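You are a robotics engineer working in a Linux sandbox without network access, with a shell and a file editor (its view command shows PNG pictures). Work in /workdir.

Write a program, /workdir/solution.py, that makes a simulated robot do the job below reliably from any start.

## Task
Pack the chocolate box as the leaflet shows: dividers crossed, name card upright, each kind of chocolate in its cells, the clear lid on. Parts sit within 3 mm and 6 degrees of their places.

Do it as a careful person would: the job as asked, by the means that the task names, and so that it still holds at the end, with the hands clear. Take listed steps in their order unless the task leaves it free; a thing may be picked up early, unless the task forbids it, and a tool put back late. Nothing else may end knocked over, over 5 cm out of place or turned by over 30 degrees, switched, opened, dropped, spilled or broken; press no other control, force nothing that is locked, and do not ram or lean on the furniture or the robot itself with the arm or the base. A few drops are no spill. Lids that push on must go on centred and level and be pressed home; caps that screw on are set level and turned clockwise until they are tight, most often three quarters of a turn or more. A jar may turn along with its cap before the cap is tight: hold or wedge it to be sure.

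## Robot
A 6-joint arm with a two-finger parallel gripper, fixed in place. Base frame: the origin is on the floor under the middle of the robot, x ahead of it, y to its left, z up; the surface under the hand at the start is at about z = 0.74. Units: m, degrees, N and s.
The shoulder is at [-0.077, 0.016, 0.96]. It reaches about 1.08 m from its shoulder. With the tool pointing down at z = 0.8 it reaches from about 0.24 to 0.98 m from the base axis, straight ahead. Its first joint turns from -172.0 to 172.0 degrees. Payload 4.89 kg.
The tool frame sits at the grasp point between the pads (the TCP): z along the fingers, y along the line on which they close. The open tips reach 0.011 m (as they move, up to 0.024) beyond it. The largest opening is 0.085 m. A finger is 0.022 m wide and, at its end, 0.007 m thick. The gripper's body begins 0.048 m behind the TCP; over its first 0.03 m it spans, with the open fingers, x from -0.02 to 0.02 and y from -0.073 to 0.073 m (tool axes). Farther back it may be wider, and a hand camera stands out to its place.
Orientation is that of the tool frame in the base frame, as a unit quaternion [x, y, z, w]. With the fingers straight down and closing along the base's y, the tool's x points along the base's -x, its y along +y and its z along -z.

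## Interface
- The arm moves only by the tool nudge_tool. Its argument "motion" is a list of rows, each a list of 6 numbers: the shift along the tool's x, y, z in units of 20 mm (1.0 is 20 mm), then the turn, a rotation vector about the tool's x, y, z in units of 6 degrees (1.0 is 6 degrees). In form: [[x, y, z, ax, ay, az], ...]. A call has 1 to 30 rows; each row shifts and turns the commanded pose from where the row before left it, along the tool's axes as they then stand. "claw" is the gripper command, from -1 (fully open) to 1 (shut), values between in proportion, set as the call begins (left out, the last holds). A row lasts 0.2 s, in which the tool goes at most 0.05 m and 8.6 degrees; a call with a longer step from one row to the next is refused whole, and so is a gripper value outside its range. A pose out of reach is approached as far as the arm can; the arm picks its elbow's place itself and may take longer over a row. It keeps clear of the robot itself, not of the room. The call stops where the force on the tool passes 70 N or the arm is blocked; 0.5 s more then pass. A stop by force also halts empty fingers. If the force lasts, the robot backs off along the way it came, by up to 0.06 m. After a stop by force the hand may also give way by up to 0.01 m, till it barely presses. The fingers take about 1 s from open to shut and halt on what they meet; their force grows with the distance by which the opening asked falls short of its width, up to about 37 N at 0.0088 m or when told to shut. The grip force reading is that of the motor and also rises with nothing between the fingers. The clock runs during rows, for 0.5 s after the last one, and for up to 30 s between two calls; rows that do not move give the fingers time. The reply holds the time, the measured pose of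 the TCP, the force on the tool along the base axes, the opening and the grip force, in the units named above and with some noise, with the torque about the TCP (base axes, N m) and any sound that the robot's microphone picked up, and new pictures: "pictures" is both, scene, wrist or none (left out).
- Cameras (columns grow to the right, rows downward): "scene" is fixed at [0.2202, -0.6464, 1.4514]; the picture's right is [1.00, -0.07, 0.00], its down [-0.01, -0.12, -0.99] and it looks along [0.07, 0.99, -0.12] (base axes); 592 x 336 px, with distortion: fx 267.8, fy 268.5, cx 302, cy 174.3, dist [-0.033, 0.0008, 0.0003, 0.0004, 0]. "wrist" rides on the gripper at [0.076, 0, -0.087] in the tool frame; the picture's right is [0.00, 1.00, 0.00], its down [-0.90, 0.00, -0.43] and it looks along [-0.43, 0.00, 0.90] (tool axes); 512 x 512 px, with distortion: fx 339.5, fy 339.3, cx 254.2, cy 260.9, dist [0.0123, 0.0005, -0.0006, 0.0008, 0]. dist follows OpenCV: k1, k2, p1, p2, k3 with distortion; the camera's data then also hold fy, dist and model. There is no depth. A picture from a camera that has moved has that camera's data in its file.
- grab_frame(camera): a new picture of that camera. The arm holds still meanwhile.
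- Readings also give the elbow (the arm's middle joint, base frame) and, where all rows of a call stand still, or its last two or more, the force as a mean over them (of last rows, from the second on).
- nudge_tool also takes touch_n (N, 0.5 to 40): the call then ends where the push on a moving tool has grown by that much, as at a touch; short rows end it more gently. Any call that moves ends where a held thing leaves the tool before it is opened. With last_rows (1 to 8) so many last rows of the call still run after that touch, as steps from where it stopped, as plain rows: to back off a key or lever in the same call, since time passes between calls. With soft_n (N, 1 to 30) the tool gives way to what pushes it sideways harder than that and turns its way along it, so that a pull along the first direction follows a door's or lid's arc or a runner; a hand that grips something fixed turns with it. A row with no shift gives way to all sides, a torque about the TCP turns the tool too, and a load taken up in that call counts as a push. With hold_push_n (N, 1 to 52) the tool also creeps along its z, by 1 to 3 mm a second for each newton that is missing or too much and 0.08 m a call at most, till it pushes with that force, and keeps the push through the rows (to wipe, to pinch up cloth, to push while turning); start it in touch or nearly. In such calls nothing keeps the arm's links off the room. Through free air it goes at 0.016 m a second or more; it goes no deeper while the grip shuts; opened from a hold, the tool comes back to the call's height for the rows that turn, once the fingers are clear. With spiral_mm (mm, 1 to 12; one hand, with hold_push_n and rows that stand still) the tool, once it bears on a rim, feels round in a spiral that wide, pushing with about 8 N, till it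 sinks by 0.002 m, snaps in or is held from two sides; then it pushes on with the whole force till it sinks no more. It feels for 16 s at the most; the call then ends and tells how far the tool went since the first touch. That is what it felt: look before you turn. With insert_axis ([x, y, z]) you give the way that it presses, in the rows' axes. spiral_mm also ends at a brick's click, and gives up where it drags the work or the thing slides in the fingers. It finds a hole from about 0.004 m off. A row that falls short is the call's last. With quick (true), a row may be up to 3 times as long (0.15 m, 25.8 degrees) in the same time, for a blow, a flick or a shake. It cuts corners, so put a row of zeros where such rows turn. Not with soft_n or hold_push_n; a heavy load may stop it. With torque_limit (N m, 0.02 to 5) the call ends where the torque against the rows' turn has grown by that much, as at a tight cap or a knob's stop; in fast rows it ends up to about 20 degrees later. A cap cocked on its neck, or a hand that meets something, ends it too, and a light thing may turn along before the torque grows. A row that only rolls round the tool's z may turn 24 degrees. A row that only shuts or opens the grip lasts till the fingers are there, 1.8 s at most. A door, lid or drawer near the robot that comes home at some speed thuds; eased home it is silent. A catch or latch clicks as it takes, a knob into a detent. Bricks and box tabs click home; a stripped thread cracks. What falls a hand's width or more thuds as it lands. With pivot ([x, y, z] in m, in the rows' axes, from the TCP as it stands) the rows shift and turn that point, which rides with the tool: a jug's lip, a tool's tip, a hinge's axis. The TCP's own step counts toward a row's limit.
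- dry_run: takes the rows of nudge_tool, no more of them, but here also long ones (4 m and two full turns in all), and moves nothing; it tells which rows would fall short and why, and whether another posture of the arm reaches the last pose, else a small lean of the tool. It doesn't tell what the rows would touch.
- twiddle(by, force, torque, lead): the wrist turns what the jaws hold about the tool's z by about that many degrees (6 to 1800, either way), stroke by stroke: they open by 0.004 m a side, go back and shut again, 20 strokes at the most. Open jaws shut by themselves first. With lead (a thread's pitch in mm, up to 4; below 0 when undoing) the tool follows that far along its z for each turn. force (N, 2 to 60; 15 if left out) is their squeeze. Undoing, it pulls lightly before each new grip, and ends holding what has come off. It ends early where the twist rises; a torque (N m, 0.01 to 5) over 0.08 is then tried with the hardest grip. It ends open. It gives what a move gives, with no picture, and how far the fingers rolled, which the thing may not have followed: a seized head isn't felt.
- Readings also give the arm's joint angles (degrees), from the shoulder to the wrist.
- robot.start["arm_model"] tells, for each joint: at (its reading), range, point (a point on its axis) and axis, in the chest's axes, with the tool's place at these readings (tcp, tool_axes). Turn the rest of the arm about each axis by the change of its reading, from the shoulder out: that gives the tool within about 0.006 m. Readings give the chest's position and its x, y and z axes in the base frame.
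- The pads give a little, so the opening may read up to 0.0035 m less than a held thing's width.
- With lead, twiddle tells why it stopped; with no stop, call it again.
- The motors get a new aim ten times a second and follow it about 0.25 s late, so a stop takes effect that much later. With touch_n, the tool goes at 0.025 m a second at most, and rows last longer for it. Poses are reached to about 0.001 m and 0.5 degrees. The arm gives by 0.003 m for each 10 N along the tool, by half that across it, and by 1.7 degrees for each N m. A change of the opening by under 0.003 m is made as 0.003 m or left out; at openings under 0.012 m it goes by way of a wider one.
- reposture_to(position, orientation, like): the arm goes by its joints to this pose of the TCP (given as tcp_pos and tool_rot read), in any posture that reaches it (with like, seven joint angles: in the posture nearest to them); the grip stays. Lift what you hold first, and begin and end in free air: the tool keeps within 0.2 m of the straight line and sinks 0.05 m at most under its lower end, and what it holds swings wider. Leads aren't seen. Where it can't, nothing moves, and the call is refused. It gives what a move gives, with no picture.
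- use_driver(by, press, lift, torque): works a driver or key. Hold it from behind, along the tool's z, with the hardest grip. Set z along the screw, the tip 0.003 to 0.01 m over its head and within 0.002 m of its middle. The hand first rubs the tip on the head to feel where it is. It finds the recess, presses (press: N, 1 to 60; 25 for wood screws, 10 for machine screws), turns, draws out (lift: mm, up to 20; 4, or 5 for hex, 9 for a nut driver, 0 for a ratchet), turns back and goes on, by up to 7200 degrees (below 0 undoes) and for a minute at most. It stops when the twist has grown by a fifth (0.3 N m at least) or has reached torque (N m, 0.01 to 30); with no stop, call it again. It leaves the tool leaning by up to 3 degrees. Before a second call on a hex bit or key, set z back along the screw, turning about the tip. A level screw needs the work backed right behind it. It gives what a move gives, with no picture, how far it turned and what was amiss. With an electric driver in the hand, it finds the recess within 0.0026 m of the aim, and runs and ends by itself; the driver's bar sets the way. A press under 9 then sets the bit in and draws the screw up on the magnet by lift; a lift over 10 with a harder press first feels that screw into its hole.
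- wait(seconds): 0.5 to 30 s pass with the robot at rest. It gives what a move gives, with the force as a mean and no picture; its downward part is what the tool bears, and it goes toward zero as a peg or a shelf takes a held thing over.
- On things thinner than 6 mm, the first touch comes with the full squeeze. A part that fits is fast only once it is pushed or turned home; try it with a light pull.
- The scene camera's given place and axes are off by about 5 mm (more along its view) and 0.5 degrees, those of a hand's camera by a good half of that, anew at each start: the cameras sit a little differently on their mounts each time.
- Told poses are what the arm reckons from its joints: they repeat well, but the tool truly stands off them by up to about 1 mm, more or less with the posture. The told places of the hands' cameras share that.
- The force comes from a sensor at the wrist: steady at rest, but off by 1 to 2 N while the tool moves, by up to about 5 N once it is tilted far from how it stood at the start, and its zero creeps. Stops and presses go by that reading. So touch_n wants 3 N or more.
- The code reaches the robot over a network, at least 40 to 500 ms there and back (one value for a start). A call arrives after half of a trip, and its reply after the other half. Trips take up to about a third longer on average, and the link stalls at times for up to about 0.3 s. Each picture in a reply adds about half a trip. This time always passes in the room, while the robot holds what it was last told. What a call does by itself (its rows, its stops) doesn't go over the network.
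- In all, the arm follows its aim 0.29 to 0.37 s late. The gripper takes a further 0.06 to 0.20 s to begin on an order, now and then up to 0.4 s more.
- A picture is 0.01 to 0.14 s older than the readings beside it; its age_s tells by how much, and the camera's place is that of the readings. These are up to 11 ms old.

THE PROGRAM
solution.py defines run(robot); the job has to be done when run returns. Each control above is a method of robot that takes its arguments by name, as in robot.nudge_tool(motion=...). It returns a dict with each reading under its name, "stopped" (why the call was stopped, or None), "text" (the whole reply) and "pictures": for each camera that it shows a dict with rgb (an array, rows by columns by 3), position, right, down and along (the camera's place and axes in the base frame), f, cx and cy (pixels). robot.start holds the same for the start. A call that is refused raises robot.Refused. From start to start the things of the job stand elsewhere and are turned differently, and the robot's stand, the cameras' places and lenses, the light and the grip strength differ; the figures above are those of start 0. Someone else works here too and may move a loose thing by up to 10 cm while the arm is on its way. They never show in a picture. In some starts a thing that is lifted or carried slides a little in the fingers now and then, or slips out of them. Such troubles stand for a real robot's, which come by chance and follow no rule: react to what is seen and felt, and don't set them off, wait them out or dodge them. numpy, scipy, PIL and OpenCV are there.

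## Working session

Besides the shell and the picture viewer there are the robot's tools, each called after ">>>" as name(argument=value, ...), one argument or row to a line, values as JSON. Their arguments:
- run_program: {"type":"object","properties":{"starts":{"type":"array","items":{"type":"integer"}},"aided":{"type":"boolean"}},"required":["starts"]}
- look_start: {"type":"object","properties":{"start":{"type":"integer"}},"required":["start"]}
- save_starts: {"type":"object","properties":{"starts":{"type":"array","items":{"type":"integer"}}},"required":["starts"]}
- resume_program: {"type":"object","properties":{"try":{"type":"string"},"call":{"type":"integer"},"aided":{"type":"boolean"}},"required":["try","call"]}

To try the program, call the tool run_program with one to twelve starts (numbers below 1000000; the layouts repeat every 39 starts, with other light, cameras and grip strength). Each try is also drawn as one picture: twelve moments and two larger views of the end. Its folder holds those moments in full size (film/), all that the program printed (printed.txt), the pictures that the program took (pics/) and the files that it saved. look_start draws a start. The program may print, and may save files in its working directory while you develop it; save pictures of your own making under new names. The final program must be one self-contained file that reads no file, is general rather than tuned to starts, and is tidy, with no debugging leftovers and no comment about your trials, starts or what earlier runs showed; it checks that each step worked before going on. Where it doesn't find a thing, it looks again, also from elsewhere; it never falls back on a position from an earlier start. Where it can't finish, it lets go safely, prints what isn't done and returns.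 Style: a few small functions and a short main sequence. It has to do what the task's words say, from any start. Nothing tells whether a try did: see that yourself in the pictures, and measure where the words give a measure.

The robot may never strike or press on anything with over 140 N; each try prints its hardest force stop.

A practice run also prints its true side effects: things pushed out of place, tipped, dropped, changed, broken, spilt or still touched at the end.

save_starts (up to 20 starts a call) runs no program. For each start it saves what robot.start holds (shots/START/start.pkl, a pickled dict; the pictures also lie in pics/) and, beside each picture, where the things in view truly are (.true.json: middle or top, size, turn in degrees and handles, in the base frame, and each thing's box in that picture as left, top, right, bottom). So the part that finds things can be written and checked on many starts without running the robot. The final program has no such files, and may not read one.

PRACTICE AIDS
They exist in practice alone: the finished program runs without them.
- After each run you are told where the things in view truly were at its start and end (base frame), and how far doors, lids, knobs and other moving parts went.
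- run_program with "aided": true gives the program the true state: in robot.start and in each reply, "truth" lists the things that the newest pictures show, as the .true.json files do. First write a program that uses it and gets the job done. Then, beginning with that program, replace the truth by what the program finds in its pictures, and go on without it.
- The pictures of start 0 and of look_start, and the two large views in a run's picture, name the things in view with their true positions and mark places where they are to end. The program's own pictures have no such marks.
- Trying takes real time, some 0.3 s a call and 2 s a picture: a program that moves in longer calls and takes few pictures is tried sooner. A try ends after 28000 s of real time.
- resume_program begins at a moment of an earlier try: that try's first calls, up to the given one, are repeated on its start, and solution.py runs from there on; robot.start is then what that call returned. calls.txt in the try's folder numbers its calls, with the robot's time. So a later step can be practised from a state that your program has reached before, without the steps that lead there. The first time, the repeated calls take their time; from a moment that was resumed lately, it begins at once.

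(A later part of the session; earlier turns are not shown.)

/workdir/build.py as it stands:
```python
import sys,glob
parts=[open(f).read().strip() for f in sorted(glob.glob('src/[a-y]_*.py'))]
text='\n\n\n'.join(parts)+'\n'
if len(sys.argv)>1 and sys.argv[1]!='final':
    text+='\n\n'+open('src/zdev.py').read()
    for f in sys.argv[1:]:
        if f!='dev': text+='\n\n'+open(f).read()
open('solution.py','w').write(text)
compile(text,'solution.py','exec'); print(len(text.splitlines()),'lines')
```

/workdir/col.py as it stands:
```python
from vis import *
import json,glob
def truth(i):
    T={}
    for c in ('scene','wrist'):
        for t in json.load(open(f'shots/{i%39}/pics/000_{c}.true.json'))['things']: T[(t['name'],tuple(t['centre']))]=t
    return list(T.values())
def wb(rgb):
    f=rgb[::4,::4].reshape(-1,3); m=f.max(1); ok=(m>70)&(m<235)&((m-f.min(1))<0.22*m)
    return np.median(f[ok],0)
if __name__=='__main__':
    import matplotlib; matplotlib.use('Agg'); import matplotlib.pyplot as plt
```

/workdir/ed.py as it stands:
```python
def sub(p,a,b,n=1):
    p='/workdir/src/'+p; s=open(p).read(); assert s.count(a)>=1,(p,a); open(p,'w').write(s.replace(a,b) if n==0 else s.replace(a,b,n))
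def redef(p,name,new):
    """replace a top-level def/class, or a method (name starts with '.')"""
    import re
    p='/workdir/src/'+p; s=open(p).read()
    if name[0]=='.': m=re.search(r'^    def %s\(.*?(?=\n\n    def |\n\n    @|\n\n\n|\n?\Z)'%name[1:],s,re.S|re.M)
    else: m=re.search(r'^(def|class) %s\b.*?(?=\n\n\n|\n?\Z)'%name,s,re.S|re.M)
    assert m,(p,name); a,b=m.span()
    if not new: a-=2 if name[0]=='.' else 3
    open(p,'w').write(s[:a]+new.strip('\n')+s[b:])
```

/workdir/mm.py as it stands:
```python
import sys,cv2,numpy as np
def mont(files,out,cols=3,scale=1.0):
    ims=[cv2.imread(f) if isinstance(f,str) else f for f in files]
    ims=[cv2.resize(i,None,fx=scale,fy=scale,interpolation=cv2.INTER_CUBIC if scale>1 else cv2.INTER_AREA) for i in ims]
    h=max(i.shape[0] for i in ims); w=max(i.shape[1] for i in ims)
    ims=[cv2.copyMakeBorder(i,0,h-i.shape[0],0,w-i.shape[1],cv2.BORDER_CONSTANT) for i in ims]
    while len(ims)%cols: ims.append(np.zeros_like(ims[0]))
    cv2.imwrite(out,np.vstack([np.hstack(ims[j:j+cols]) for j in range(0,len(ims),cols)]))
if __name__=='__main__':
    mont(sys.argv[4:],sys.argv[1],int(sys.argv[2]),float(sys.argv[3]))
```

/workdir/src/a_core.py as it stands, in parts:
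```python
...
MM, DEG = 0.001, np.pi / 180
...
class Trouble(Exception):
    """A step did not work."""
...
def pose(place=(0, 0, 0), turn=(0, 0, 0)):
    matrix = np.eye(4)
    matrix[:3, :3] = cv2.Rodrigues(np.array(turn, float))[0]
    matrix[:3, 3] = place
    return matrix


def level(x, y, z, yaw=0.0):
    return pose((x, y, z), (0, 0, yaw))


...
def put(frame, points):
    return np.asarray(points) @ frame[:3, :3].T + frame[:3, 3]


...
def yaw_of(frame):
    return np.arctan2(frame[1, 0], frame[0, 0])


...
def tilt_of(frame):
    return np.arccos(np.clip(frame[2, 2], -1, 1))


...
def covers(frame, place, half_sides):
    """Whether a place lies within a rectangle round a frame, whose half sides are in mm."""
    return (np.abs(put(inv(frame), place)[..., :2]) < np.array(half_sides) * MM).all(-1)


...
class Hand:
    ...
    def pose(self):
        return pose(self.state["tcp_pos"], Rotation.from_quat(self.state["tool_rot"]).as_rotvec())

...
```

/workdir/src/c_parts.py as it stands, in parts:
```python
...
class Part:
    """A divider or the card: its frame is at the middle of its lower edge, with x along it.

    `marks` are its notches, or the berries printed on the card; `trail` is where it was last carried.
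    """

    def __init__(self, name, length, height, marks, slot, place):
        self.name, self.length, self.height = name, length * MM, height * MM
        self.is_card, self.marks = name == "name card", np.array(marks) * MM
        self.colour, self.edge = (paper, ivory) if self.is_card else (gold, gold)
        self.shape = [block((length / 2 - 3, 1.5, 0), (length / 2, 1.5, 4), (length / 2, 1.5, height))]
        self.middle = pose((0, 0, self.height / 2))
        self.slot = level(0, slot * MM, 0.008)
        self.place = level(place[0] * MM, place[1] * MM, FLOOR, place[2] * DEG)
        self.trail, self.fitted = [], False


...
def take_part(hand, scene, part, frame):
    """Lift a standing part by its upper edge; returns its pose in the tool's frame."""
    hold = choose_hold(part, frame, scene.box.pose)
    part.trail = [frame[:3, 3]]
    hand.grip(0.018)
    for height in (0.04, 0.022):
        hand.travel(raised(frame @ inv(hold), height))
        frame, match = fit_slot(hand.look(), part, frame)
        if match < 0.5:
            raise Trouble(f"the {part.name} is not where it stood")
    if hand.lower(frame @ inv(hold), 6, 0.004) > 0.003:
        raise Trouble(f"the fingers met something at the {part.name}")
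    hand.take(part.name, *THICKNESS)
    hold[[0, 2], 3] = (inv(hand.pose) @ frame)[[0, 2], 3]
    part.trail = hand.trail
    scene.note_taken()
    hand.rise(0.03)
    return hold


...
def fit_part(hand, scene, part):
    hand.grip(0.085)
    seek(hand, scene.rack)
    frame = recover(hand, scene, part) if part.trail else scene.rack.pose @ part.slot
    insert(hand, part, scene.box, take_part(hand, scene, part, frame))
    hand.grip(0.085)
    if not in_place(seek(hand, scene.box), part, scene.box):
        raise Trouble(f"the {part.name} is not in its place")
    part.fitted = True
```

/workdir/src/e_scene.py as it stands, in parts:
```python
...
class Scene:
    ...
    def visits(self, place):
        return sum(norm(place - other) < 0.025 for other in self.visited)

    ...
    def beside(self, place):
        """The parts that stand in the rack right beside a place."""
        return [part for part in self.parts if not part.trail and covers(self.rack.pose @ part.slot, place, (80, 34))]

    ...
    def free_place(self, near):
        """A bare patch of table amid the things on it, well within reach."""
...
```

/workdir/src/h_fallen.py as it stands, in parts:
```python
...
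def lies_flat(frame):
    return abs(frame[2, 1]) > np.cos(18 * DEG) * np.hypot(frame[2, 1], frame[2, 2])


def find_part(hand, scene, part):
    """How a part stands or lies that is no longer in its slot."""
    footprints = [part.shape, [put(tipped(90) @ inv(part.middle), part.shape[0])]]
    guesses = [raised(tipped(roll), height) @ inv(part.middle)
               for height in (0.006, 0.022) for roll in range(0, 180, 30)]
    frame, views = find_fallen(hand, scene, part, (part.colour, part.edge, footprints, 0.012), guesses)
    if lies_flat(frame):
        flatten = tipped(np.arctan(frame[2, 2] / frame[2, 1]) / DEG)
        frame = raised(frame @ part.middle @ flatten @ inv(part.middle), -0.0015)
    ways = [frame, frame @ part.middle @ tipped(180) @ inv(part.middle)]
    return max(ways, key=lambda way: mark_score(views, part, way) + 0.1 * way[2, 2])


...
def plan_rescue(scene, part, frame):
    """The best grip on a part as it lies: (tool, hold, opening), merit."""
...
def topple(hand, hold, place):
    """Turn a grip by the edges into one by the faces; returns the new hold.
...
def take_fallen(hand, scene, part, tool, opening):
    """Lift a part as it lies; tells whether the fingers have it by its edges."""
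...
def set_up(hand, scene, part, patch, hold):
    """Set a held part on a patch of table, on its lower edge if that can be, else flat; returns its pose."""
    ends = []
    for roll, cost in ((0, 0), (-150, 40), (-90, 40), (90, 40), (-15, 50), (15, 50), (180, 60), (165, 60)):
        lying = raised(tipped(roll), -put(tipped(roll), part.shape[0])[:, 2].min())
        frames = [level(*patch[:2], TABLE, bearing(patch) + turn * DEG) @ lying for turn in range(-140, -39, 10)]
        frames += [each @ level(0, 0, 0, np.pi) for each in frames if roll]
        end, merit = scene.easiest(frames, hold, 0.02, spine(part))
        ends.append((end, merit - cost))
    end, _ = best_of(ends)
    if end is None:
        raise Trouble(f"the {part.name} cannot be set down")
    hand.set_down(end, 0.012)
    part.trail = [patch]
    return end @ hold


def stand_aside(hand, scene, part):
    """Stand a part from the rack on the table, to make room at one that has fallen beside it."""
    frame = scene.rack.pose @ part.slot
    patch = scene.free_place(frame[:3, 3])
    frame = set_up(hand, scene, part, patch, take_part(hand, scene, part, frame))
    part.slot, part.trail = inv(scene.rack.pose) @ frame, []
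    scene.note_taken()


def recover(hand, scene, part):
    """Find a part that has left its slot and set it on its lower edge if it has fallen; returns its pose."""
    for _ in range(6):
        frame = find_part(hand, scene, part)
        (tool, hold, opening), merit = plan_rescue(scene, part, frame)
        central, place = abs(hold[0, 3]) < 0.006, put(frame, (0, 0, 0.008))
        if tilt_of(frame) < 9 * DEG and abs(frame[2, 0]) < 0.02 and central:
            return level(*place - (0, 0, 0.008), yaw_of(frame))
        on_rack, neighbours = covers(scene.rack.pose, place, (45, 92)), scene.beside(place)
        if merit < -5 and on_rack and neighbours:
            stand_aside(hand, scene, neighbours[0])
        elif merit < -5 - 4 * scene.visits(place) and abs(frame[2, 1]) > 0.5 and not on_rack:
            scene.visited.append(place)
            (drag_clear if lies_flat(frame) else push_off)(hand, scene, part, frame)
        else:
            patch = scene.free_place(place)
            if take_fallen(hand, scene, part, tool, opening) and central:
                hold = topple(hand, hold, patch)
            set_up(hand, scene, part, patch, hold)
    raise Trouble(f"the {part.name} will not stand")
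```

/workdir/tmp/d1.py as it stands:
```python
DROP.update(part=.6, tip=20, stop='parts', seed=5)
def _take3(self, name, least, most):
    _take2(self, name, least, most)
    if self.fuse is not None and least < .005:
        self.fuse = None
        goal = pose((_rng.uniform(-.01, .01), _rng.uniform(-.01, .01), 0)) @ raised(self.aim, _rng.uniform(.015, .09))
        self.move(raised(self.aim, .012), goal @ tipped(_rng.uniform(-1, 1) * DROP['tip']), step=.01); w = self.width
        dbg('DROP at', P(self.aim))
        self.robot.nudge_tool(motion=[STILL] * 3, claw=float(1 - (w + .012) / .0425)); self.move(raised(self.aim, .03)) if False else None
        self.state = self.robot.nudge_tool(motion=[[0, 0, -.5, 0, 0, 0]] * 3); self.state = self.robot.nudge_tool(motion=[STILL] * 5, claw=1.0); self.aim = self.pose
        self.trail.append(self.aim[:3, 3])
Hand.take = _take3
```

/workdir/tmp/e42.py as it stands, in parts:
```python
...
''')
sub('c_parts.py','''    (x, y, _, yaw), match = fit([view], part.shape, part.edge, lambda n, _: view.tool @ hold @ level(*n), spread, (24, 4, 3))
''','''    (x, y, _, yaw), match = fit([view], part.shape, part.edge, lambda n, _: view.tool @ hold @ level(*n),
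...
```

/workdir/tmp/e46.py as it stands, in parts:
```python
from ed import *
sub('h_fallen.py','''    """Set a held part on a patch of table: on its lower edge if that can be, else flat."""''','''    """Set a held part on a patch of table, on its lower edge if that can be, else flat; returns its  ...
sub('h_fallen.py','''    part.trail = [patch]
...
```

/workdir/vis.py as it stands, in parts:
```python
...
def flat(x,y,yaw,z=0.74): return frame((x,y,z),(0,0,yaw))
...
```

```bash
cd /workdir && grep -n -E "DROP|TROUBLE|stand_aside|find_part|plan_rescue|drag_clear|push_off|take_fallen|set_up|recover|fit_part" runs/038_start60/dev.txt | cut -c1-260 | tail -62
```

```text
484: find_part(., ., short divider) -> [58.9, 795.0, 754.1] yaw 1.95 tilt 2.6 [6.1s]
485: plan_rescue(., short divider, [58.9, 795.0, 754.1] yaw 1.95 tilt 2.6) -> (([59.0, 796.5, 787.5] yaw -178.05 tilt 177.4, [0.0, 0.0, 33.4] yaw 180.00 tilt 180.0, 0.0190), 4.8601) [0.6s]
486: recover(., ., short divider) -> [58.9, 795.4, 754.1] yaw 1.95 tilt 0.0 [6.7s]
513: fit_part(., ., short divider) -> None [8.3s]
525:DROP at [76.4, 826.5, 845.3] yaw -178.03 tilt 168.3
528: take_part TROUBLE it slipped out of the fingers
529: fit_part TROUBLE it slipped out of the fingers
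545: find_part(., ., short divider) -> [76.2, 834.2, 753.7] yaw 1.73 tilt 0.2 [7.0s]
546: plan_rescue(., short divider, [76.2, 834.2, 753.7] yaw 1.73 tilt 0.2) -> (([76.2, 834.1, 787.2] yaw -178.27 tilt 179.8, [0.0, 0.0, 33.4] yaw 180.00 tilt 180.0, 0.0190), -0.9198) [0.6s]
547: recover(., ., short divider) -> [76.2, 834.2, 753.7] yaw 1.73 tilt 0.0 [7.6s]
555: take_part TROUBLE the fingers met something at the short divider
556: fit_part TROUBLE the fingers met something at the short divider
572: find_part(., ., short divider) -> [76.1, 834.6, 752.3] yaw 1.62 tilt 0.7 [6.9s]
573: plan_rescue(., short divider, [76.1, 834.6, 752.3] yaw 1.62 tilt 0.7) -> (([75.7, 834.6, 785.7] yaw -178.38 tilt 179.3, [0.0, 0.0, 33.4] yaw 180.00 tilt 180.0, 0.0190), -1.4356) [0.6s]
574: recover(., ., short divider) -> [76.0, 834.6, 752.3] yaw 1.62 tilt 0.0 [7.5s]
582: take_part TROUBLE the fingers met something at the short divider
583: fit_part TROUBLE the fingers met something at the short divider
599: find_part(., ., short divider) -> [76.4, 834.5, 752.7] yaw 1.59 tilt 0.8 [6.5s]
600: plan_rescue(., short divider, [76.4, 834.5, 752.7] yaw 1.59 tilt 0.8) -> (([75.9, 834.5, 786.1] yaw -178.41 tilt 179.2, [0.0, 0.0, 33.4] yaw 180.00 tilt 180.0, 0.0190), -1.4750) [0.5s]
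601: recover(., ., short divider) -> [76.3, 834.5, 752.7] yaw 1.59 tilt 0.0 [7.0s]
609: take_part TROUBLE the fingers met something at the short divider
610: fit_part TROUBLE the fingers met something at the short divider
626: find_part(., ., short divider) -> [76.3, 834.6, 752.9] yaw 1.77 tilt 0.4 [6.5s]
627: plan_rescue(., short divider, [76.3, 834.6, 752.9] yaw 1.77 tilt 0.4) -> (([76.3, 834.4, 786.3] yaw -178.23 tilt 179.6, [0.0, 0.0, 33.4] yaw 180.00 tilt 180.0, 0.0190), -1.2561) [0.6s]
628: recover(., ., short divider) -> [76.3, 834.6, 752.9] yaw 1.77 tilt 0.0 [7.1s]
636: take_part TROUBLE the fingers met something at the short divider
637: fit_part TROUBLE the fingers met something at the short divider
653: find_part(., ., short divider) -> [76.5, 834.5, 752.2] yaw 1.55 tilt 1.2 [5.6s]
654: plan_rescue(., short divider, [76.5, 834.5, 752.2] yaw 1.55 tilt 1.2) -> (([75.8, 834.4, 785.6] yaw -178.45 tilt 178.8, [0.0, 0.0, 33.4] yaw 180.00 tilt 180.0, 0.0190), -1.0636) [0.5s]
658: take_fallen TROUBLE the fingers met something at the short divider
659: recover TROUBLE the fingers met something at the short divider
660: fit_part TROUBLE the fingers met something at the short divider
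676: find_part(., ., short divider) -> [76.6, 834.8, 751.0] yaw 1.66 tilt 0.4 [6.3s]
677: plan_rescue(., short divider, [76.6, 834.8, 751.0] yaw 1.66 tilt 0.4) -> (([76.5, 835.0, 784.4] yaw -178.34 tilt 179.6, [0.0, 0.0, 33.4] yaw 180.00 tilt 180.0, 0.0190), -3.9640) [0.5s]
678: recover(., ., short divider) -> [76.6, 834.8, 751.0] yaw 1.66 tilt 0.0 [6.8s]
686: take_part TROUBLE the fingers met something at the short divider
687: fit_part TROUBLE the fingers met something at the short divider
703: find_part(., ., short divider) -> [76.1, 834.2, 754.0] yaw 1.75 tilt 0.3 [6.9s]
704: plan_rescue(., short divider, [76.1, 834.2, 754.0] yaw 1.75 tilt 0.3) -> (([76.2, 834.1, 787.5] yaw -178.25 tilt 179.7, [0.0, 0.0, 33.4] yaw 180.00 tilt 180.0, 0.0190), -2.8466) [0.5s]
705: recover(., ., short divider) -> [76.1, 834.2, 754.0] yaw 1.75 tilt 0.0 [7.4s]
713: take_part TROUBLE the fingers met something at the short divider
714: fit_part TROUBLE the fingers met something at the short divider
730: find_part(., ., short divider) -> [76.2, 834.3, 753.8] yaw 1.75 tilt 0.1 [7.0s]
731: plan_rescue(., short divider, [76.2, 834.3, 753.8] yaw 1.75 tilt 0.1) -> (([76.2, 834.3, 787.2] yaw -178.25 tilt 179.9, [0.0, 0.0, 33.4] yaw 180.00 tilt 180.0, 0.0190), -2.8564) [0.6s]
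732: recover(., ., short divider) -> [76.2, 834.3, 753.8] yaw 1.75 tilt 0.0 [7.6s]
740: take_part TROUBLE the fingers met something at the short divider
741: fit_part TROUBLE the fingers met something at the short divider
757: find_part(., ., short divider) -> [76.9, 834.9, 751.2] yaw 1.52 tilt 1.4 [6.4s]
758: plan_rescue(., short divider, [76.9, 834.9, 751.2] yaw 1.52 tilt 1.4) -> (([76.1, 835.0, 784.7] yaw -178.48 tilt 178.6, [0.0, 0.0, 33.4] yaw 180.00 tilt 180.0, 0.0190), -3.8114) [0.5s]
762: take_fallen TROUBLE the fingers met something at the short divider
763: recover TROUBLE the fingers met something at the short divider
764: fit_part TROUBLE the fingers met something at the short divider
780: find_part(., ., short divider) -> [76.5, 834.6, 752.3] yaw 1.53 tilt 1.4 [6.2s]
781: plan_rescue(., short divider, [76.5, 834.6, 752.3] yaw 1.53 tilt 1.4) -> (([60.7, 834.1, 785.3] yaw -178.47 tilt 178.6, [-15.0, 0.0, 33.4] yaw 180.00 tilt 180.0, 0.0190), -3.2156) [0.6s]
785: take_fallen TROUBLE the fingers met something at the short divider
786: recover TROUBLE the fingers met something at the short divider
787: fit_part TROUBLE the fingers met something at the short divider
803: find_part(., ., short divider) -> [76.5, 834.7, 752.4] yaw 1.58 tilt 1.0 [5.9s]
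804: plan_rescue(., short divider, [76.5, 834.7, 752.4] yaw 1.58 tilt 1.0) -> (([91.0, 835.3, 786.0] yaw -178.42 tilt 179.0, [15.0, 0.0, 33.4] yaw 180.00 tilt 180.0, 0.0190), -4.1644) [0.5s]
808: take_fallen TROUBLE the fingers met something at the short divider
809: recover TROUBLE the fingers met something at the short divider
810: fit_part TROUBLE the fingers met something at the short divider
```

```bash
cd /workdir && export PYTHONPATH=$PYTHONPATH:.:tmp && cat > tmp/e47.py <<'EOF'
from ed import *
redef('h_fallen.py','recover','''
def recover(hand, scene, part):
    """Find a part that has left its slot and set it on its lower edge if it has fallen; returns its pose."""
    for _ in range(7):
        frame = find_part(hand, scene, part)
        (tool, hold, opening), merit = plan_rescue(scene, part, frame)
        central, place = abs(hold[0, 3]) < 0.006, put(frame, (0, 0, 0.008))
        on_rack, neighbours = covers(scene.rack.pose, place, (45, 92)), scene.beside(place)
        if merit < 1 and on_rack and neighbours:
            stand_aside(hand, scene, neighbours[0])
        elif tilt_of(frame) < 9 * DEG and abs(frame[2, 0]) < 0.02 and central:
            scene.tried.append(tool)
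            return level(*place - (0, 0, 0.008), yaw_of(frame))
        elif merit < -5 - 4 * scene.visits(place) and abs(frame[2, 1]) > 0.5 and not on_rack:
            scene.visited.append(place)
            (drag_clear if lies_flat(frame) else push_off)(hand, scene, part, frame)
        else:
            patch = scene.free_place(place)
            if take_fallen(hand, scene, part, tool, opening) and central:
                hold = topple(hand, hold, patch)
            set_up(hand, scene, part, patch, hold)
    raise Trouble(f"the {part.name} will not stand")
''')
EOF
python tmp/e47.py; for s in 59 56 40 47 48 49 50 60; do echo == $s; grep -n -E "TROUBLE|stand_aside|plan_rescue|drag_clear|push_off" runs/038_start$s/dev.txt | grep -v -E "fit_part TROUBLE|slipped" | sed -E 's/\(\(.*0\.0[0-9]+\), /... /' | cut -c1-170 | head -24; done
```

```text
== 59
120: plan_rescue(., short divider, [514.1, 558.3, 758.5] yaw 151.37 tilt 108.5) -> ... -25.1128) [0.4s]
134: stand_aside(., ., short divider) -> None [1.0s]
147: plan_rescue(., short divider, [513.8, 557.8, 755.0] yaw 151.54 tilt 90.0) -> ... -6.5406) [0.3s]
172: plan_rescue(., short divider, [459.3, 383.0, 741.4] yaw 94.04 tilt 0.7) -> ... 5.3207) [0.6s]
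203: plan_rescue(., short divider, [464.9, 380.4, 741.4] yaw 94.14 tilt 0.8) -> ... 5.3000) [0.8s]
264: plan_rescue(., short divider, [704.7, -15.9, 740.5] yaw 138.55 tilt 1.4) -> ... 5.5194) [0.7s]
321: plan_rescue(., short divider, [546.1, 597.9, 755.6] yaw 151.31 tilt 90.0) -> ... -6.6072) [0.3s]
343: plan_rescue(., short divider, [702.9, -17.3, 741.5] yaw 138.39 tilt 90.0) -> ... 1.9104) [0.3s]
368: plan_rescue(., short divider, [707.9, -22.5, 741.1] yaw 38.41 tilt 0.3) -> ... 5.4881) [0.7s]
== 56
68: plan_rescue(., long divider, [271.0, 614.7, 754.0] yaw 120.49 tilt 90.0) -> ... -0.9377) [0.3s]
90: plan_rescue(., long divider, [596.2, 101.4, 742.5] yaw 150.45 tilt 90.0) -> ... 1.9161) [0.3s]
115: plan_rescue(., long divider, [606.9, 97.7, 740.7] yaw 50.09 tilt 0.1) -> ... 5.5196) [0.6s]
176: plan_rescue(., long divider, [299.3, 628.6, 753.4] yaw 120.43 tilt 0.6) -> ... 5.3547) [0.8s]
259: plan_rescue(., short divider, [374.6, 655.3, 754.2] yaw 120.19 tilt 0.8) -> ... 2.6789) [0.8s]
320: plan_rescue(., short divider, [378.9, 670.3, 753.6] yaw 120.40 tilt 1.0) -> ... 5.2472) [0.6s]
== 40
74: plan_rescue(., long divider, [711.5, 482.1, 753.8] yaw 86.73 tilt 90.0) -> ... -5.5661) [0.3s]
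88: stand_aside(., ., long divider) -> None [1.0s]
101: plan_rescue(., long divider, [713.4, 482.0, 754.8] yaw 86.78 tilt 90.0) -> ... -1.0918) [0.3s]
123: plan_rescue(., long divider, [515.7, 106.3, 742.8] yaw 103.42 tilt 90.0) -> ... 1.5161) [0.3s]
129: take_fallen TROUBLE the long divider is not between the fingers
130: recover TROUBLE the long divider is not between the fingers
148: plan_rescue(., long divider, [500.6, 11.5, 743.7] yaw 103.48 tilt 90.0) -> ... 1.6298) [0.3s]
173: plan_rescue(., long divider, [515.1, 106.5, 741.3] yaw 63.50 tilt 1.1) -> ... 5.2169) [0.7s]
204: plan_rescue(., long divider, [518.3, 107.9, 741.0] yaw 63.59 tilt 0.2) -> ... 5.4001) [0.7s]
262: plan_rescue(., long divider, [539.3, 433.9, 740.6] yaw 82.65 tilt 0.6) -> ... 5.4346) [0.6s]
320: plan_rescue(., short divider, [756.1, 478.2, 753.4] yaw 86.51 tilt 1.3) -> ... 5.2447) [0.4s]
377: plan_rescue(., short divider, [792.7, 475.4, 753.8] yaw 86.75 tilt 0.9) -> ... 5.3023) [0.4s]
471: plan_rescue(., name card, [863.6, 471.1, 754.3] yaw 88.08 tilt 90.0) -> ... -1.2176) [0.1s]
493: plan_rescue(., name card, [550.2, 440.6, 742.6] yaw 2.54 tilt 90.0) -> ... 1.9200) [0.3s]
518: plan_rescue(., name card, [549.6, 432.3, 741.7] yaw 1.79 tilt 1.8) -> ... 5.4456) [0.6s]
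== 47
74: plan_rescue(., long divider, [66.6, 575.6, 754.7] yaw -1.08 tilt 90.0) -> ... -4.8491) [0.3s]
99: plan_rescue(., long divider, [107.6, 463.5, 741.1] yaw 24.42 tilt 1.0) -> ... 5.4503) [0.6s]
194: plan_rescue(., short divider, [66.3, 630.1, 753.3] yaw -0.44 tilt 90.0) -> ... -6.2686) [0.3s]
208: stand_aside(., ., short divider) -> None [1.2s]
221: plan_rescue(., short divider, [66.2, 629.8, 752.3] yaw -0.32 tilt 90.0) -> ... -7.2615) [0.3s]
246: plan_rescue(., short divider, [481.7, 407.0, 740.6] yaw 103.98 tilt 0.8) -> ... 5.2282) [0.8s]
303: plan_rescue(., short divider, [125.5, 459.8, 742.4] yaw 32.98 tilt 90.0) -> ... 1.8774) [0.3s]
328: plan_rescue(., short divider, [117.8, 458.5, 740.9] yaw 42.71 tilt 1.1) -> ... 5.6192) [0.6s]
385: plan_rescue(., short divider, [64.5, 683.4, 753.9] yaw -0.69 tilt 0.3) -> ... 5.2682) [0.7s]
443: plan_rescue(., name card, [65.9, 724.0, 748.9] yaw -0.60 tilt 11.8) -> ... 2.6074) [0.6s]
465: plan_rescue(., name card, [117.6, 457.7, 741.1] yaw 22.89 tilt 0.2) -> ... 5.5944) [0.8s]
== 48
93: plan_rescue(., long divider, [105.5, 470.5, 755.0] yaw 19.56 tilt 90.0) -> ... -0.9153) [0.3s]
115: plan_rescue(., long divider, [569.9, 332.1, 741.9] yaw 173.53 tilt 90.0) -> ... 1.9219) [0.3s]
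140: plan_rescue(., long divider, [574.4, 332.6, 741.5] yaw 122.93 tilt 0.5) -> ... 5.2583) [0.6s]
197: plan_rescue(., short divider, [93.9, 513.9, 748.5] yaw 19.66 tilt 5.3) -> ... 0.4970) [0.5s]
292: plan_rescue(., short divider, [84.1, 568.5, 753.2] yaw 19.74 tilt 0.4) -> ... 5.4660) [0.8s]
321: plan_rescue(., short divider, [83.9, 569.9, 754.9] yaw 19.90 tilt 90.0) -> ... -4.4598) [0.4s]
347: plan_rescue(., short divider, [142.1, 533.6, 752.7] yaw 47.57 tilt 90.0) -> ... -0.2892) [0.2s]
369: plan_rescue(., short divider, [569.5, 331.1, 742.0] yaw 173.86 tilt 90.0) -> ... -0.0746) [0.3s]
375: take_fallen TROUBLE the short divider is not between the fingers
376: recover TROUBLE the short divider is not between the fingers
394: plan_rescue(., short divider, [610.7, 379.2, 742.4] yaw -1.87 tilt 90.0) -> ... 1.9388) [0.3s]
419: plan_rescue(., short divider, [581.1, 330.8, 740.6] yaw 172.48 tilt 1.1) -> ... 5.5711) [0.6s]
476: plan_rescue(., name card, [55.0, 601.8, 754.5] yaw 19.85 tilt 90.0) -> ... -4.8471) [0.3s]
501: plan_rescue(., name card, [569.8, 332.1, 741.0] yaw 142.93 tilt 0.2) -> ... 5.4728) [0.7s]
531: plan_rescue(., name card, [568.5, 334.7, 741.0] yaw 140.80 tilt 0.3) -> ... 5.4490) [0.7s]
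562: plan_rescue(., name card, [561.4, 341.1, 740.9] yaw 140.98 tilt 0.2) -> ... 5.4604) [0.7s]
== 49
102: plan_rescue(., long divider, [94.3, 544.4, 754.8] yaw 151.15 tilt 90.0) -> ... -1.1891) [0.3s]
124: plan_rescue(., long divider, [180.6, 445.6, 741.8] yaw 114.39 tilt 90.0) -> ... 1.6538) [0.3s]
149: plan_rescue(., long divider, [180.1, 447.2, 741.0] yaw 114.62 tilt 0.6) -> ... 5.3996) [0.6s]
285: plan_rescue(., name card, [152.6, 672.7, 754.5] yaw 150.27 tilt 90.0) -> ... -1.3491) [0.4s]
307: plan_rescue(., name card, [182.0, 445.7, 741.4] yaw 35.07 tilt 90.0) -> ... 1.9351) [0.3s]
332: plan_rescue(., name card, [182.0, 445.3, 741.0] yaw 114.65 tilt 0.1) -> ... 5.4906) [0.8s]
== 50
90: plan_rescue(., long divider, [25.6, 528.4, 753.7] yaw 153.96 tilt 1.0) -> ... 5.1788) [0.7s]
147: plan_rescue(., short divider, [51.9, 558.3, 753.9] yaw 153.92 tilt 90.0) -> ... -1.7340) [0.3s]
169: plan_rescue(., short divider, [177.2, 459.9, 742.4] yaw 36.42 tilt 90.0) -> ... 1.9429) [0.3s]
194: plan_rescue(., short divider, [176.9, 458.4, 740.7] yaw 36.05 tilt 1.1) -> ... 5.6103) [0.5s]
310: plan_rescue(., name card, [87.3, 632.9, 753.6] yaw 154.84 tilt 0.4) -> ... 5.2411) [0.6s]
== 60
64: plan_rescue(., long divider, [66.4, 695.9, 754.8] yaw 1.89 tilt 90.0) -> ... -1.1541) [0.3s]
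86: plan_rescue(., long divider, [534.1, 491.7, 742.3] yaw 86.22 tilt 90.0) -> ... 1.6969) [0.3s]
111: plan_rescue(., long divider, [533.9, 492.2, 740.8] yaw 135.73 tilt 0.5) -> ... 5.2326) [0.7s]
168: plan_rescue(., long divider, [66.9, 728.1, 754.9] yaw 2.18 tilt 90.0) -> ... -1.1543) [0.3s]
190: plan_rescue(., long divider, [533.4, 493.9, 742.2] yaw 86.63 tilt 90.0) -> ... -0.3049) [0.4s]
216: plan_rescue(., long divider, [441.5, 489.5, 742.3] yaw 43.14 tilt 90.0) -> ... -0.4791) [0.2s]
238: plan_rescue(., long divider, [534.3, 491.4, 742.1] yaw 85.93 tilt 90.0) -> ... -0.4423) [0.3s]
264: plan_rescue(., long divider, [530.0, 490.4, 743.0] yaw 78.93 tilt 90.0) -> ... -0.3968) [0.3s]
286: plan_rescue(., long divider, [534.4, 491.6, 743.1] yaw 95.69 tilt 90.0) -> ... -0.5446) [0.3s]
292: take_fallen TROUBLE the long divider is not between the fingers
293: recover TROUBLE the long divider is not between the fingers
311: plan_rescue(., long divider, [478.8, 514.0, 742.9] yaw 95.21 tilt 90.0) -> ... -0.6238) [0.3s]
333: plan_rescue(., long divider, [534.4, 491.4, 742.4] yaw 86.02 tilt 90.0) -> ... -0.5847) [0.4s]
355: plan_rescue(., long divider, [534.7, 491.2, 742.5] yaw 105.67 tilt 90.0) -> ... -0.7510) [0.2s]
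377: plan_rescue(., long divider, [533.4, 492.7, 742.0] yaw 135.82 tilt 90.0) -> ... 1.4617) [0.3s]
402: plan_rescue(., long divider, [534.0, 493.8, 741.0] yaw 115.83 tilt 0.8) -> ... 5.1522) [0.7s]
485: plan_rescue(., short divider, [58.9, 795.0, 754.1] yaw 1.95 tilt 2.6) -> ... 4.8601) [0.6s]
546: plan_rescue(., short divider, [76.2, 834.2, 753.7] yaw 1.73 tilt 0.2) -> ... -0.9198) [0.6s]
555: take_part TROUBLE the fingers met something at the short divider
573: plan_rescue(., short divider, [76.1, 834.6, 752.3] yaw 1.62 tilt 0.7) -> ... -1.4356) [0.6s]
582: take_part TROUBLE the fingers met something at the short divider
600: plan_rescue(., short divider, [76.4, 834.5, 752.7] yaw 1.59 tilt 0.8) -> ... -1.4750) [0.5s]
609: take_part TROUBLE the fingers met something at the short divider
627: plan_rescue(., short divider, [76.3, 834.6, 752.9] yaw 1.77 tilt 0.4) -> ... -1.2561) [0.6s]
```

```bash
cd /workdir && sed -n 186,404p runs/038_start60/dev.txt | grep -E "plan_rescue|topple|set_up|take_fallen|STOP [^N]" | grep -v touch_n | cut -c1-300
```

```text
 plan_rescue(., long divider, [533.4, 493.9, 742.2] yaw 86.63 tilt 90.0) -> (([541.4, 493.5, 765.2] yaw -93.37 tilt 180.0, [-0.0, 8.0, 22.9] yaw 180.00 tilt 90.0, 0.0270), -0.3049) [0.4s]
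 take_fallen(., ., long divider, [541.4, 493.5, 765.2] yaw -93.37 tilt 180.0, 0.0270) -> True [0.1s]
   #222 nudge_tool {} tcp [0.4666, 0.4181, 0.9905] F [-0.1, 0.5, -0.9] w 0.0 g 25.9 STOP stopped in row 16: the held thing left the tool; the commanded pose is now the measured one []
 topple TROUBLE it slipped out of the fingers
 plan_rescue(., long divider, [441.5, 489.5, 742.3] yaw 43.14 tilt 90.0) -> (([490.5, 524.4, 765.0] yaw -136.86 tilt 179.8, [59.5, 8.0, 22.9] yaw 180.00 tilt 90.0, 0.0270), -0.4791) [0.2s]
 take_fallen(., ., long divider, [490.5, 524.4, 765.0] yaw -136.86 tilt 179.8, 0.0270) -> True [0.1s]
 set_up(., ., long divider, [0.5346, 0.4913, 0.74], [59.5, 8.0, 22.9] yaw 180.00 tilt 90.0) -> [534.6, 491.3, 741.5] yaw 85.99 tilt 90.0 [0.1s]
 plan_rescue(., long divider, [534.3, 491.4, 742.1] yaw 85.93 tilt 90.0) -> (([543.4, 505.8, 765.1] yaw -94.07 tilt 180.0, [15.0, 8.0, 22.9] yaw 180.00 tilt 90.0, 0.0270), -0.4423) [0.3s]
 take_fallen(., ., long divider, [543.4, 505.8, 765.1] yaw -94.07 tilt 180.0, 0.0270) -> True [0.1s]
   #277 nudge_tool {} tcp [0.5425, 0.5005, 0.8549] F [-0.5, -0.6, -0.2] w 0.0 g 30.0 STOP stopped in row 6: the held thing left the tool; the commanded pose is now the measured one []
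 set_up TROUBLE it slipped out of the fingers
 plan_rescue(., long divider, [530.0, 490.4, 743.0] yaw 78.93 tilt 90.0) -> (([535.0, 474.2, 765.9] yaw -101.07 tilt 179.9, [-15.0, 8.0, 22.9] yaw 180.00 tilt 90.0, 0.0270), -0.3968) [0.3s]
 take_fallen(., ., long divider, [535.0, 474.2, 765.9] yaw -101.07 tilt 179.9, 0.0270) -> True [0.0s]
 set_up(., ., long divider, [0.5346, 0.4913, 0.74], [-15.0, 8.0, 22.9] yaw 180.00 tilt 90.0) -> [534.6, 491.3, 741.5] yaw 95.99 tilt 90.0 [0.1s]
 plan_rescue(., long divider, [534.4, 491.6, 743.1] yaw 95.69 tilt 90.0) -> (([543.9, 477.5, 766.1] yaw -84.31 tilt 179.9, [-15.0, 8.0, 22.9] yaw 180.00 tilt 90.0, 0.0270), -0.5446) [0.3s]
 take_fallen TROUBLE the long divider is not between the fingers
 plan_rescue(., long divider, [478.8, 514.0, 742.9] yaw 95.21 tilt 90.0) -> (([484.1, 544.6, 765.8] yaw -84.79 tilt 180.0, [30.0, 8.0, 22.9] yaw 180.00 tilt 90.0, 0.0270), -0.6238) [0.3s]
 take_fallen(., ., long divider, [484.1, 544.6, 765.8] yaw -84.79 tilt 180.0, 0.0270) -> True [0.1s]
 set_up(., ., long divider, [0.5346, 0.4913, 0.74], [30.0, 8.0, 22.9] yaw 180.00 tilt 90.0) -> [534.6, 491.3, 741.5] yaw 85.99 tilt 90.0 [0.1s]
 plan_rescue(., long divider, [534.4, 491.4, 742.4] yaw 86.02 tilt 90.0) -> (([544.4, 520.8, 765.4] yaw -93.98 tilt 180.0, [30.0, 8.0, 22.9] yaw 180.00 tilt 90.0, 0.0270), -0.5847) [0.4s]
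 take_fallen(., ., long divider, [544.4, 520.8, 765.4] yaw -93.98 tilt 180.0, 0.0270) -> True [0.1s]
 set_up(., ., long divider, [0.5346, 0.4913, 0.74], [30.0, 8.0, 22.9] yaw 180.00 tilt 90.0) -> [534.6, 491.3, 741.5] yaw 105.99 tilt 90.0 [0.1s]
 plan_rescue(., long divider, [534.7, 491.2, 742.5] yaw 105.67 tilt 90.0) -> (([534.4, 522.2, 765.4] yaw -74.33 tilt 180.0, [30.0, 8.0, 22.9] yaw 180.00 tilt 90.0, 0.0270), -0.7510) [0.2s]
 take_fallen(., ., long divider, [534.4, 522.2, 765.4] yaw -74.33 tilt 180.0, 0.0270) -> True [0.0s]
 set_up(., ., long divider, [0.5346, 0.4913, 0.74], [30.0, 8.0, 22.9] yaw 180.00 tilt 90.0) -> [534.6, 491.3, 741.5] yaw -44.01 tilt 90.0 [0.1s]
 plan_rescue(., long divider, [533.4, 492.7, 742.0] yaw 135.82 tilt 90.0) -> (([527.8, 487.0, 765.0] yaw 135.82 tilt 180.0, [0.0, 8.0, 22.9] yaw -0.00 tilt 90.0, 0.0270), 1.4617) [0.3s]
 take_fallen(., ., long divider, [527.8, 487.0, 765.0] yaw 135.82 tilt 180.0, 0.0270) -> True [0.1s]
 topple(., [0.0, 8.0, 22.9] yaw -0.00 tilt 90.0, [0.5346, 0.4913, 0.74]) -> [0.0, 0.0, 22.5] yaw 0.00 tilt 180.0 [0.1s]
 set_up(., ., long divider, [0.5346, 0.4913, 0.74], [0.0, 0.0, 22.5] yaw 0.00 tilt 180.0) -> [534.6, 491.3, 740.0] yaw -64.01 tilt 0.0 [0.1s]
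 plan_rescue(., long divider, [534.0, 493.8, 741.0] yaw 115.83 tilt 0.8) -> (([533.6, 493.7, 774.4] yaw -64.17 tilt 179.2, [0.0, 0.0, 33.4] yaw 180.00 tilt 180.0, 0.0190), 5.1522) [0.7s]
```

```bash
cd /workdir && export PYTHONPATH=$PYTHONPATH:.:tmp && python - <<'EOF'
from ed import *
sub('h_fallen.py','''    part.trail = [patch]
    return end @ hold''','''    part.trail, scene.tried = [patch], []
    return end @ hold''')
EOF
python build.py tmp/drop.py tmp/d1.py; ls runs/038_start50/pics | tail -30 | tr '\n' ' '; grep -n "find_fallen\|look #" runs/038_start50/dev.txt | tail -30 | cut -c1-200
```

```text
1855 lines
328_wrist.json 328_wrist.png 332_wrist.json 332_wrist.png 334_wrist.json 334_wrist.png 348_wrist.json 348_wrist.png 350_wrist.json 350_wrist.png 352_wrist.json 352_wrist.png 354_wrist.json 354_wrist.png 357_wrist.json 357_wrist.png 359_wrist.json 359_wrist.png 361_wrist.json 361_wrist.png 363_wrist.json 363_wrist.png 367_wrist.json 367_wrist.png 369_wrist.json 369_wrist.png 376_wrist.json 376_wrist.png 385_wrist.json 385_wrist.png 199:  look #214 by take_part t=505.4
205:  look #220 by hover t=517.3
214:  look #229 by look_at t=535.1
219:  look #231 by look_at t=539.3
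223:  look #235 by take_part t=547.9
225:  look #237 by take_part t=550.8
231:  look #243 by hover t=563.0
237:  look #248 by hover t=571.9
246:  look #257 by look_at t=589.8
251:  look #259 by look_at t=594.0
255:  look #263 by take_part t=603.0
257:  look #265 by take_part t=606.1
263:  look #271 by hover t=618.4
272:  look #280 by look_at t=636.2
277:  look #282 by look_at t=640.4
281:  look #286 by take_part t=650.2
283:  look #288 by take_part t=653.2
295:  look #301 by look_at t=679.5
299:  look #303 by look_at t=683.4
300:  look #305 by look_at t=686.7
301:  look #307 by look_at t=690.0
302:  look #309 by look_at t=698.3
303:  look #311 by look_at t=702.9
304:  look #313 by look_at t=706.4
305:  look #315 by look_at t=711.0
306: find_fallen(., ., name card, (., ., ((#), (#)), 0.0120), ([0.0, 0.0, -10.0] yaw 0.00 tilt 0.0, [0.0, 8.0, -7.9] yaw 0.00 tilt 30.0, [0.0, 13.9, -2.0] yaw 0.00 tilt 60.0, [0.0, 16.0, 6.0] yaw 0.00
313:  look #319 by take_part t=722.5
315:  look #321 by take_part t=725.4
321:  look #327 by hover t=739.7
330:  look #336 by look_at t=758.9
```

```bash
cd /workdir && export PYTHONPATH=$PYTHONPATH:.:tmp && python dv.py 038_start50 3 1.0 309 311 313 315 327 336
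```

```text
(no output)
```

View /workdir/tmp/m.png

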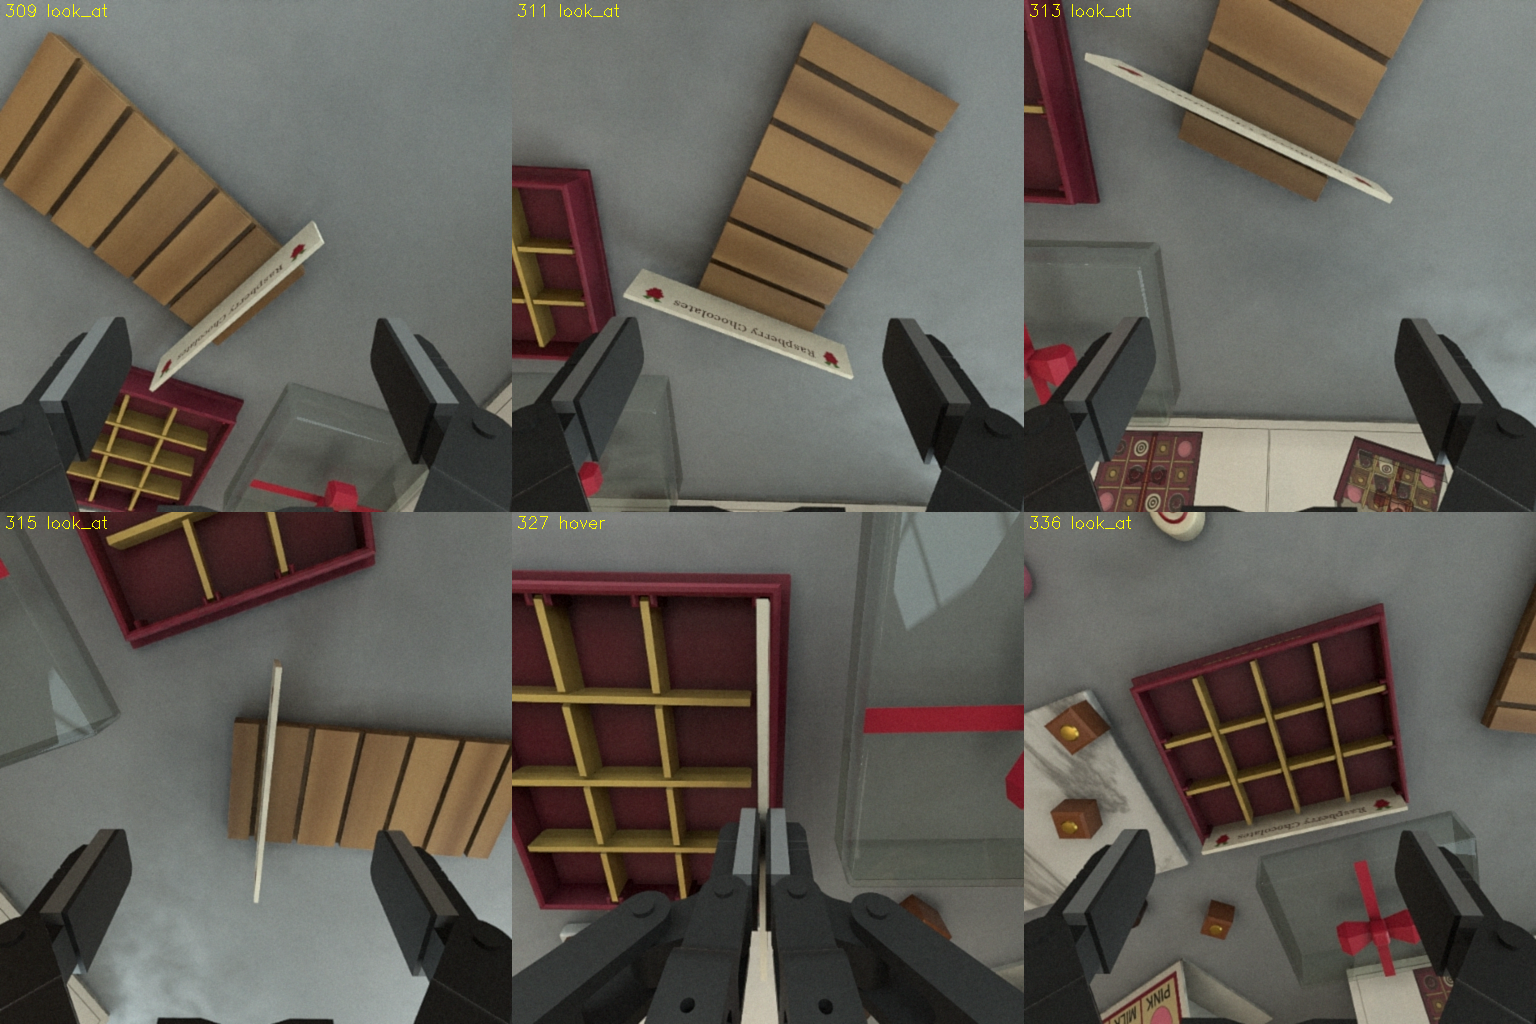

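```bash
cd /workdir && export PYTHONPATH=$PYTHONPATH:.:tmp && python - <<'EOF'
from ed import *
sub('c_parts.py','''    `marks` are its notches, or the berries printed on the card; `trail` is where it was last carried.''',
'''    `marks` are its notches, or the berries printed on the card; `rest` is where it last stood or lay,
    and `trail` where it was last carried.''')
sub('c_parts.py','self.trail, self.fitted = [], False','self.rest, self.trail, self.fitted = None, [], False')
sub('c_parts.py','    part.trail = [frame[:3, 3]]\n','    part.rest, part.trail = frame, [frame[:3, 3]]\n')
sub('c_parts.py','    part.fitted = True','    part.rest, part.fitted = scene.box.pose @ part.place, True')
sub('h_fallen.py','''    """Set a held part on a patch of table, on its lower edge if that can be, else flat; returns its pose."""''','''    """Set a held part on a patch of table: on its lower edge if that can be, else flat."""''')
sub('h_fallen.py','''    part.trail, scene.tried = [patch], []
    return end @ hold''','''    part.rest, part.trail, scene.tried = end @ hold, [patch], []''')
sub('h_fallen.py','''    frame = set_up(hand, scene, part, patch, take_part(hand, scene, part, frame))
    part.slot, part.trail = inv(scene.rack.pose) @ frame, []''','''    set_up(hand, scene, part, patch, take_part(hand, scene, part, frame))
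    part.slot, part.trail = inv(scene.rack.pose) @ part.rest, []''')
sub('h_fallen.py','''    if lies_flat(frame):
        flatten''','''    if frame[:3, 0] @ part.rest[:3, 0] < 0:
        frame = frame @ level(0, 0, 0, np.pi)
    if lies_flat(frame):
        flatten''')
EOF
python build.py tmp/drop.py tmp/d1.py; python tmp/lint.py; awk 'length>120' src/[a-y]_*.py
```

```text
1857 lines
unused top ['TEST']
Trouble unused [] set()
Slip unused [] set()
Defeat unused [] set()
Hand unused [] set()
View unused [] set()
Chart unused [] set()
Thing unused [] set()
Part unused [] set()
Kind unused [] set()
Cell unused [] set()
Spot unused [] set()
Scene unused [] set()
_Robot unused [] set()
long fit 30
long calibrate 24
TEST unused {'a', 'pack_chocolates', 'close_box'} undefined set()
203 functions
```

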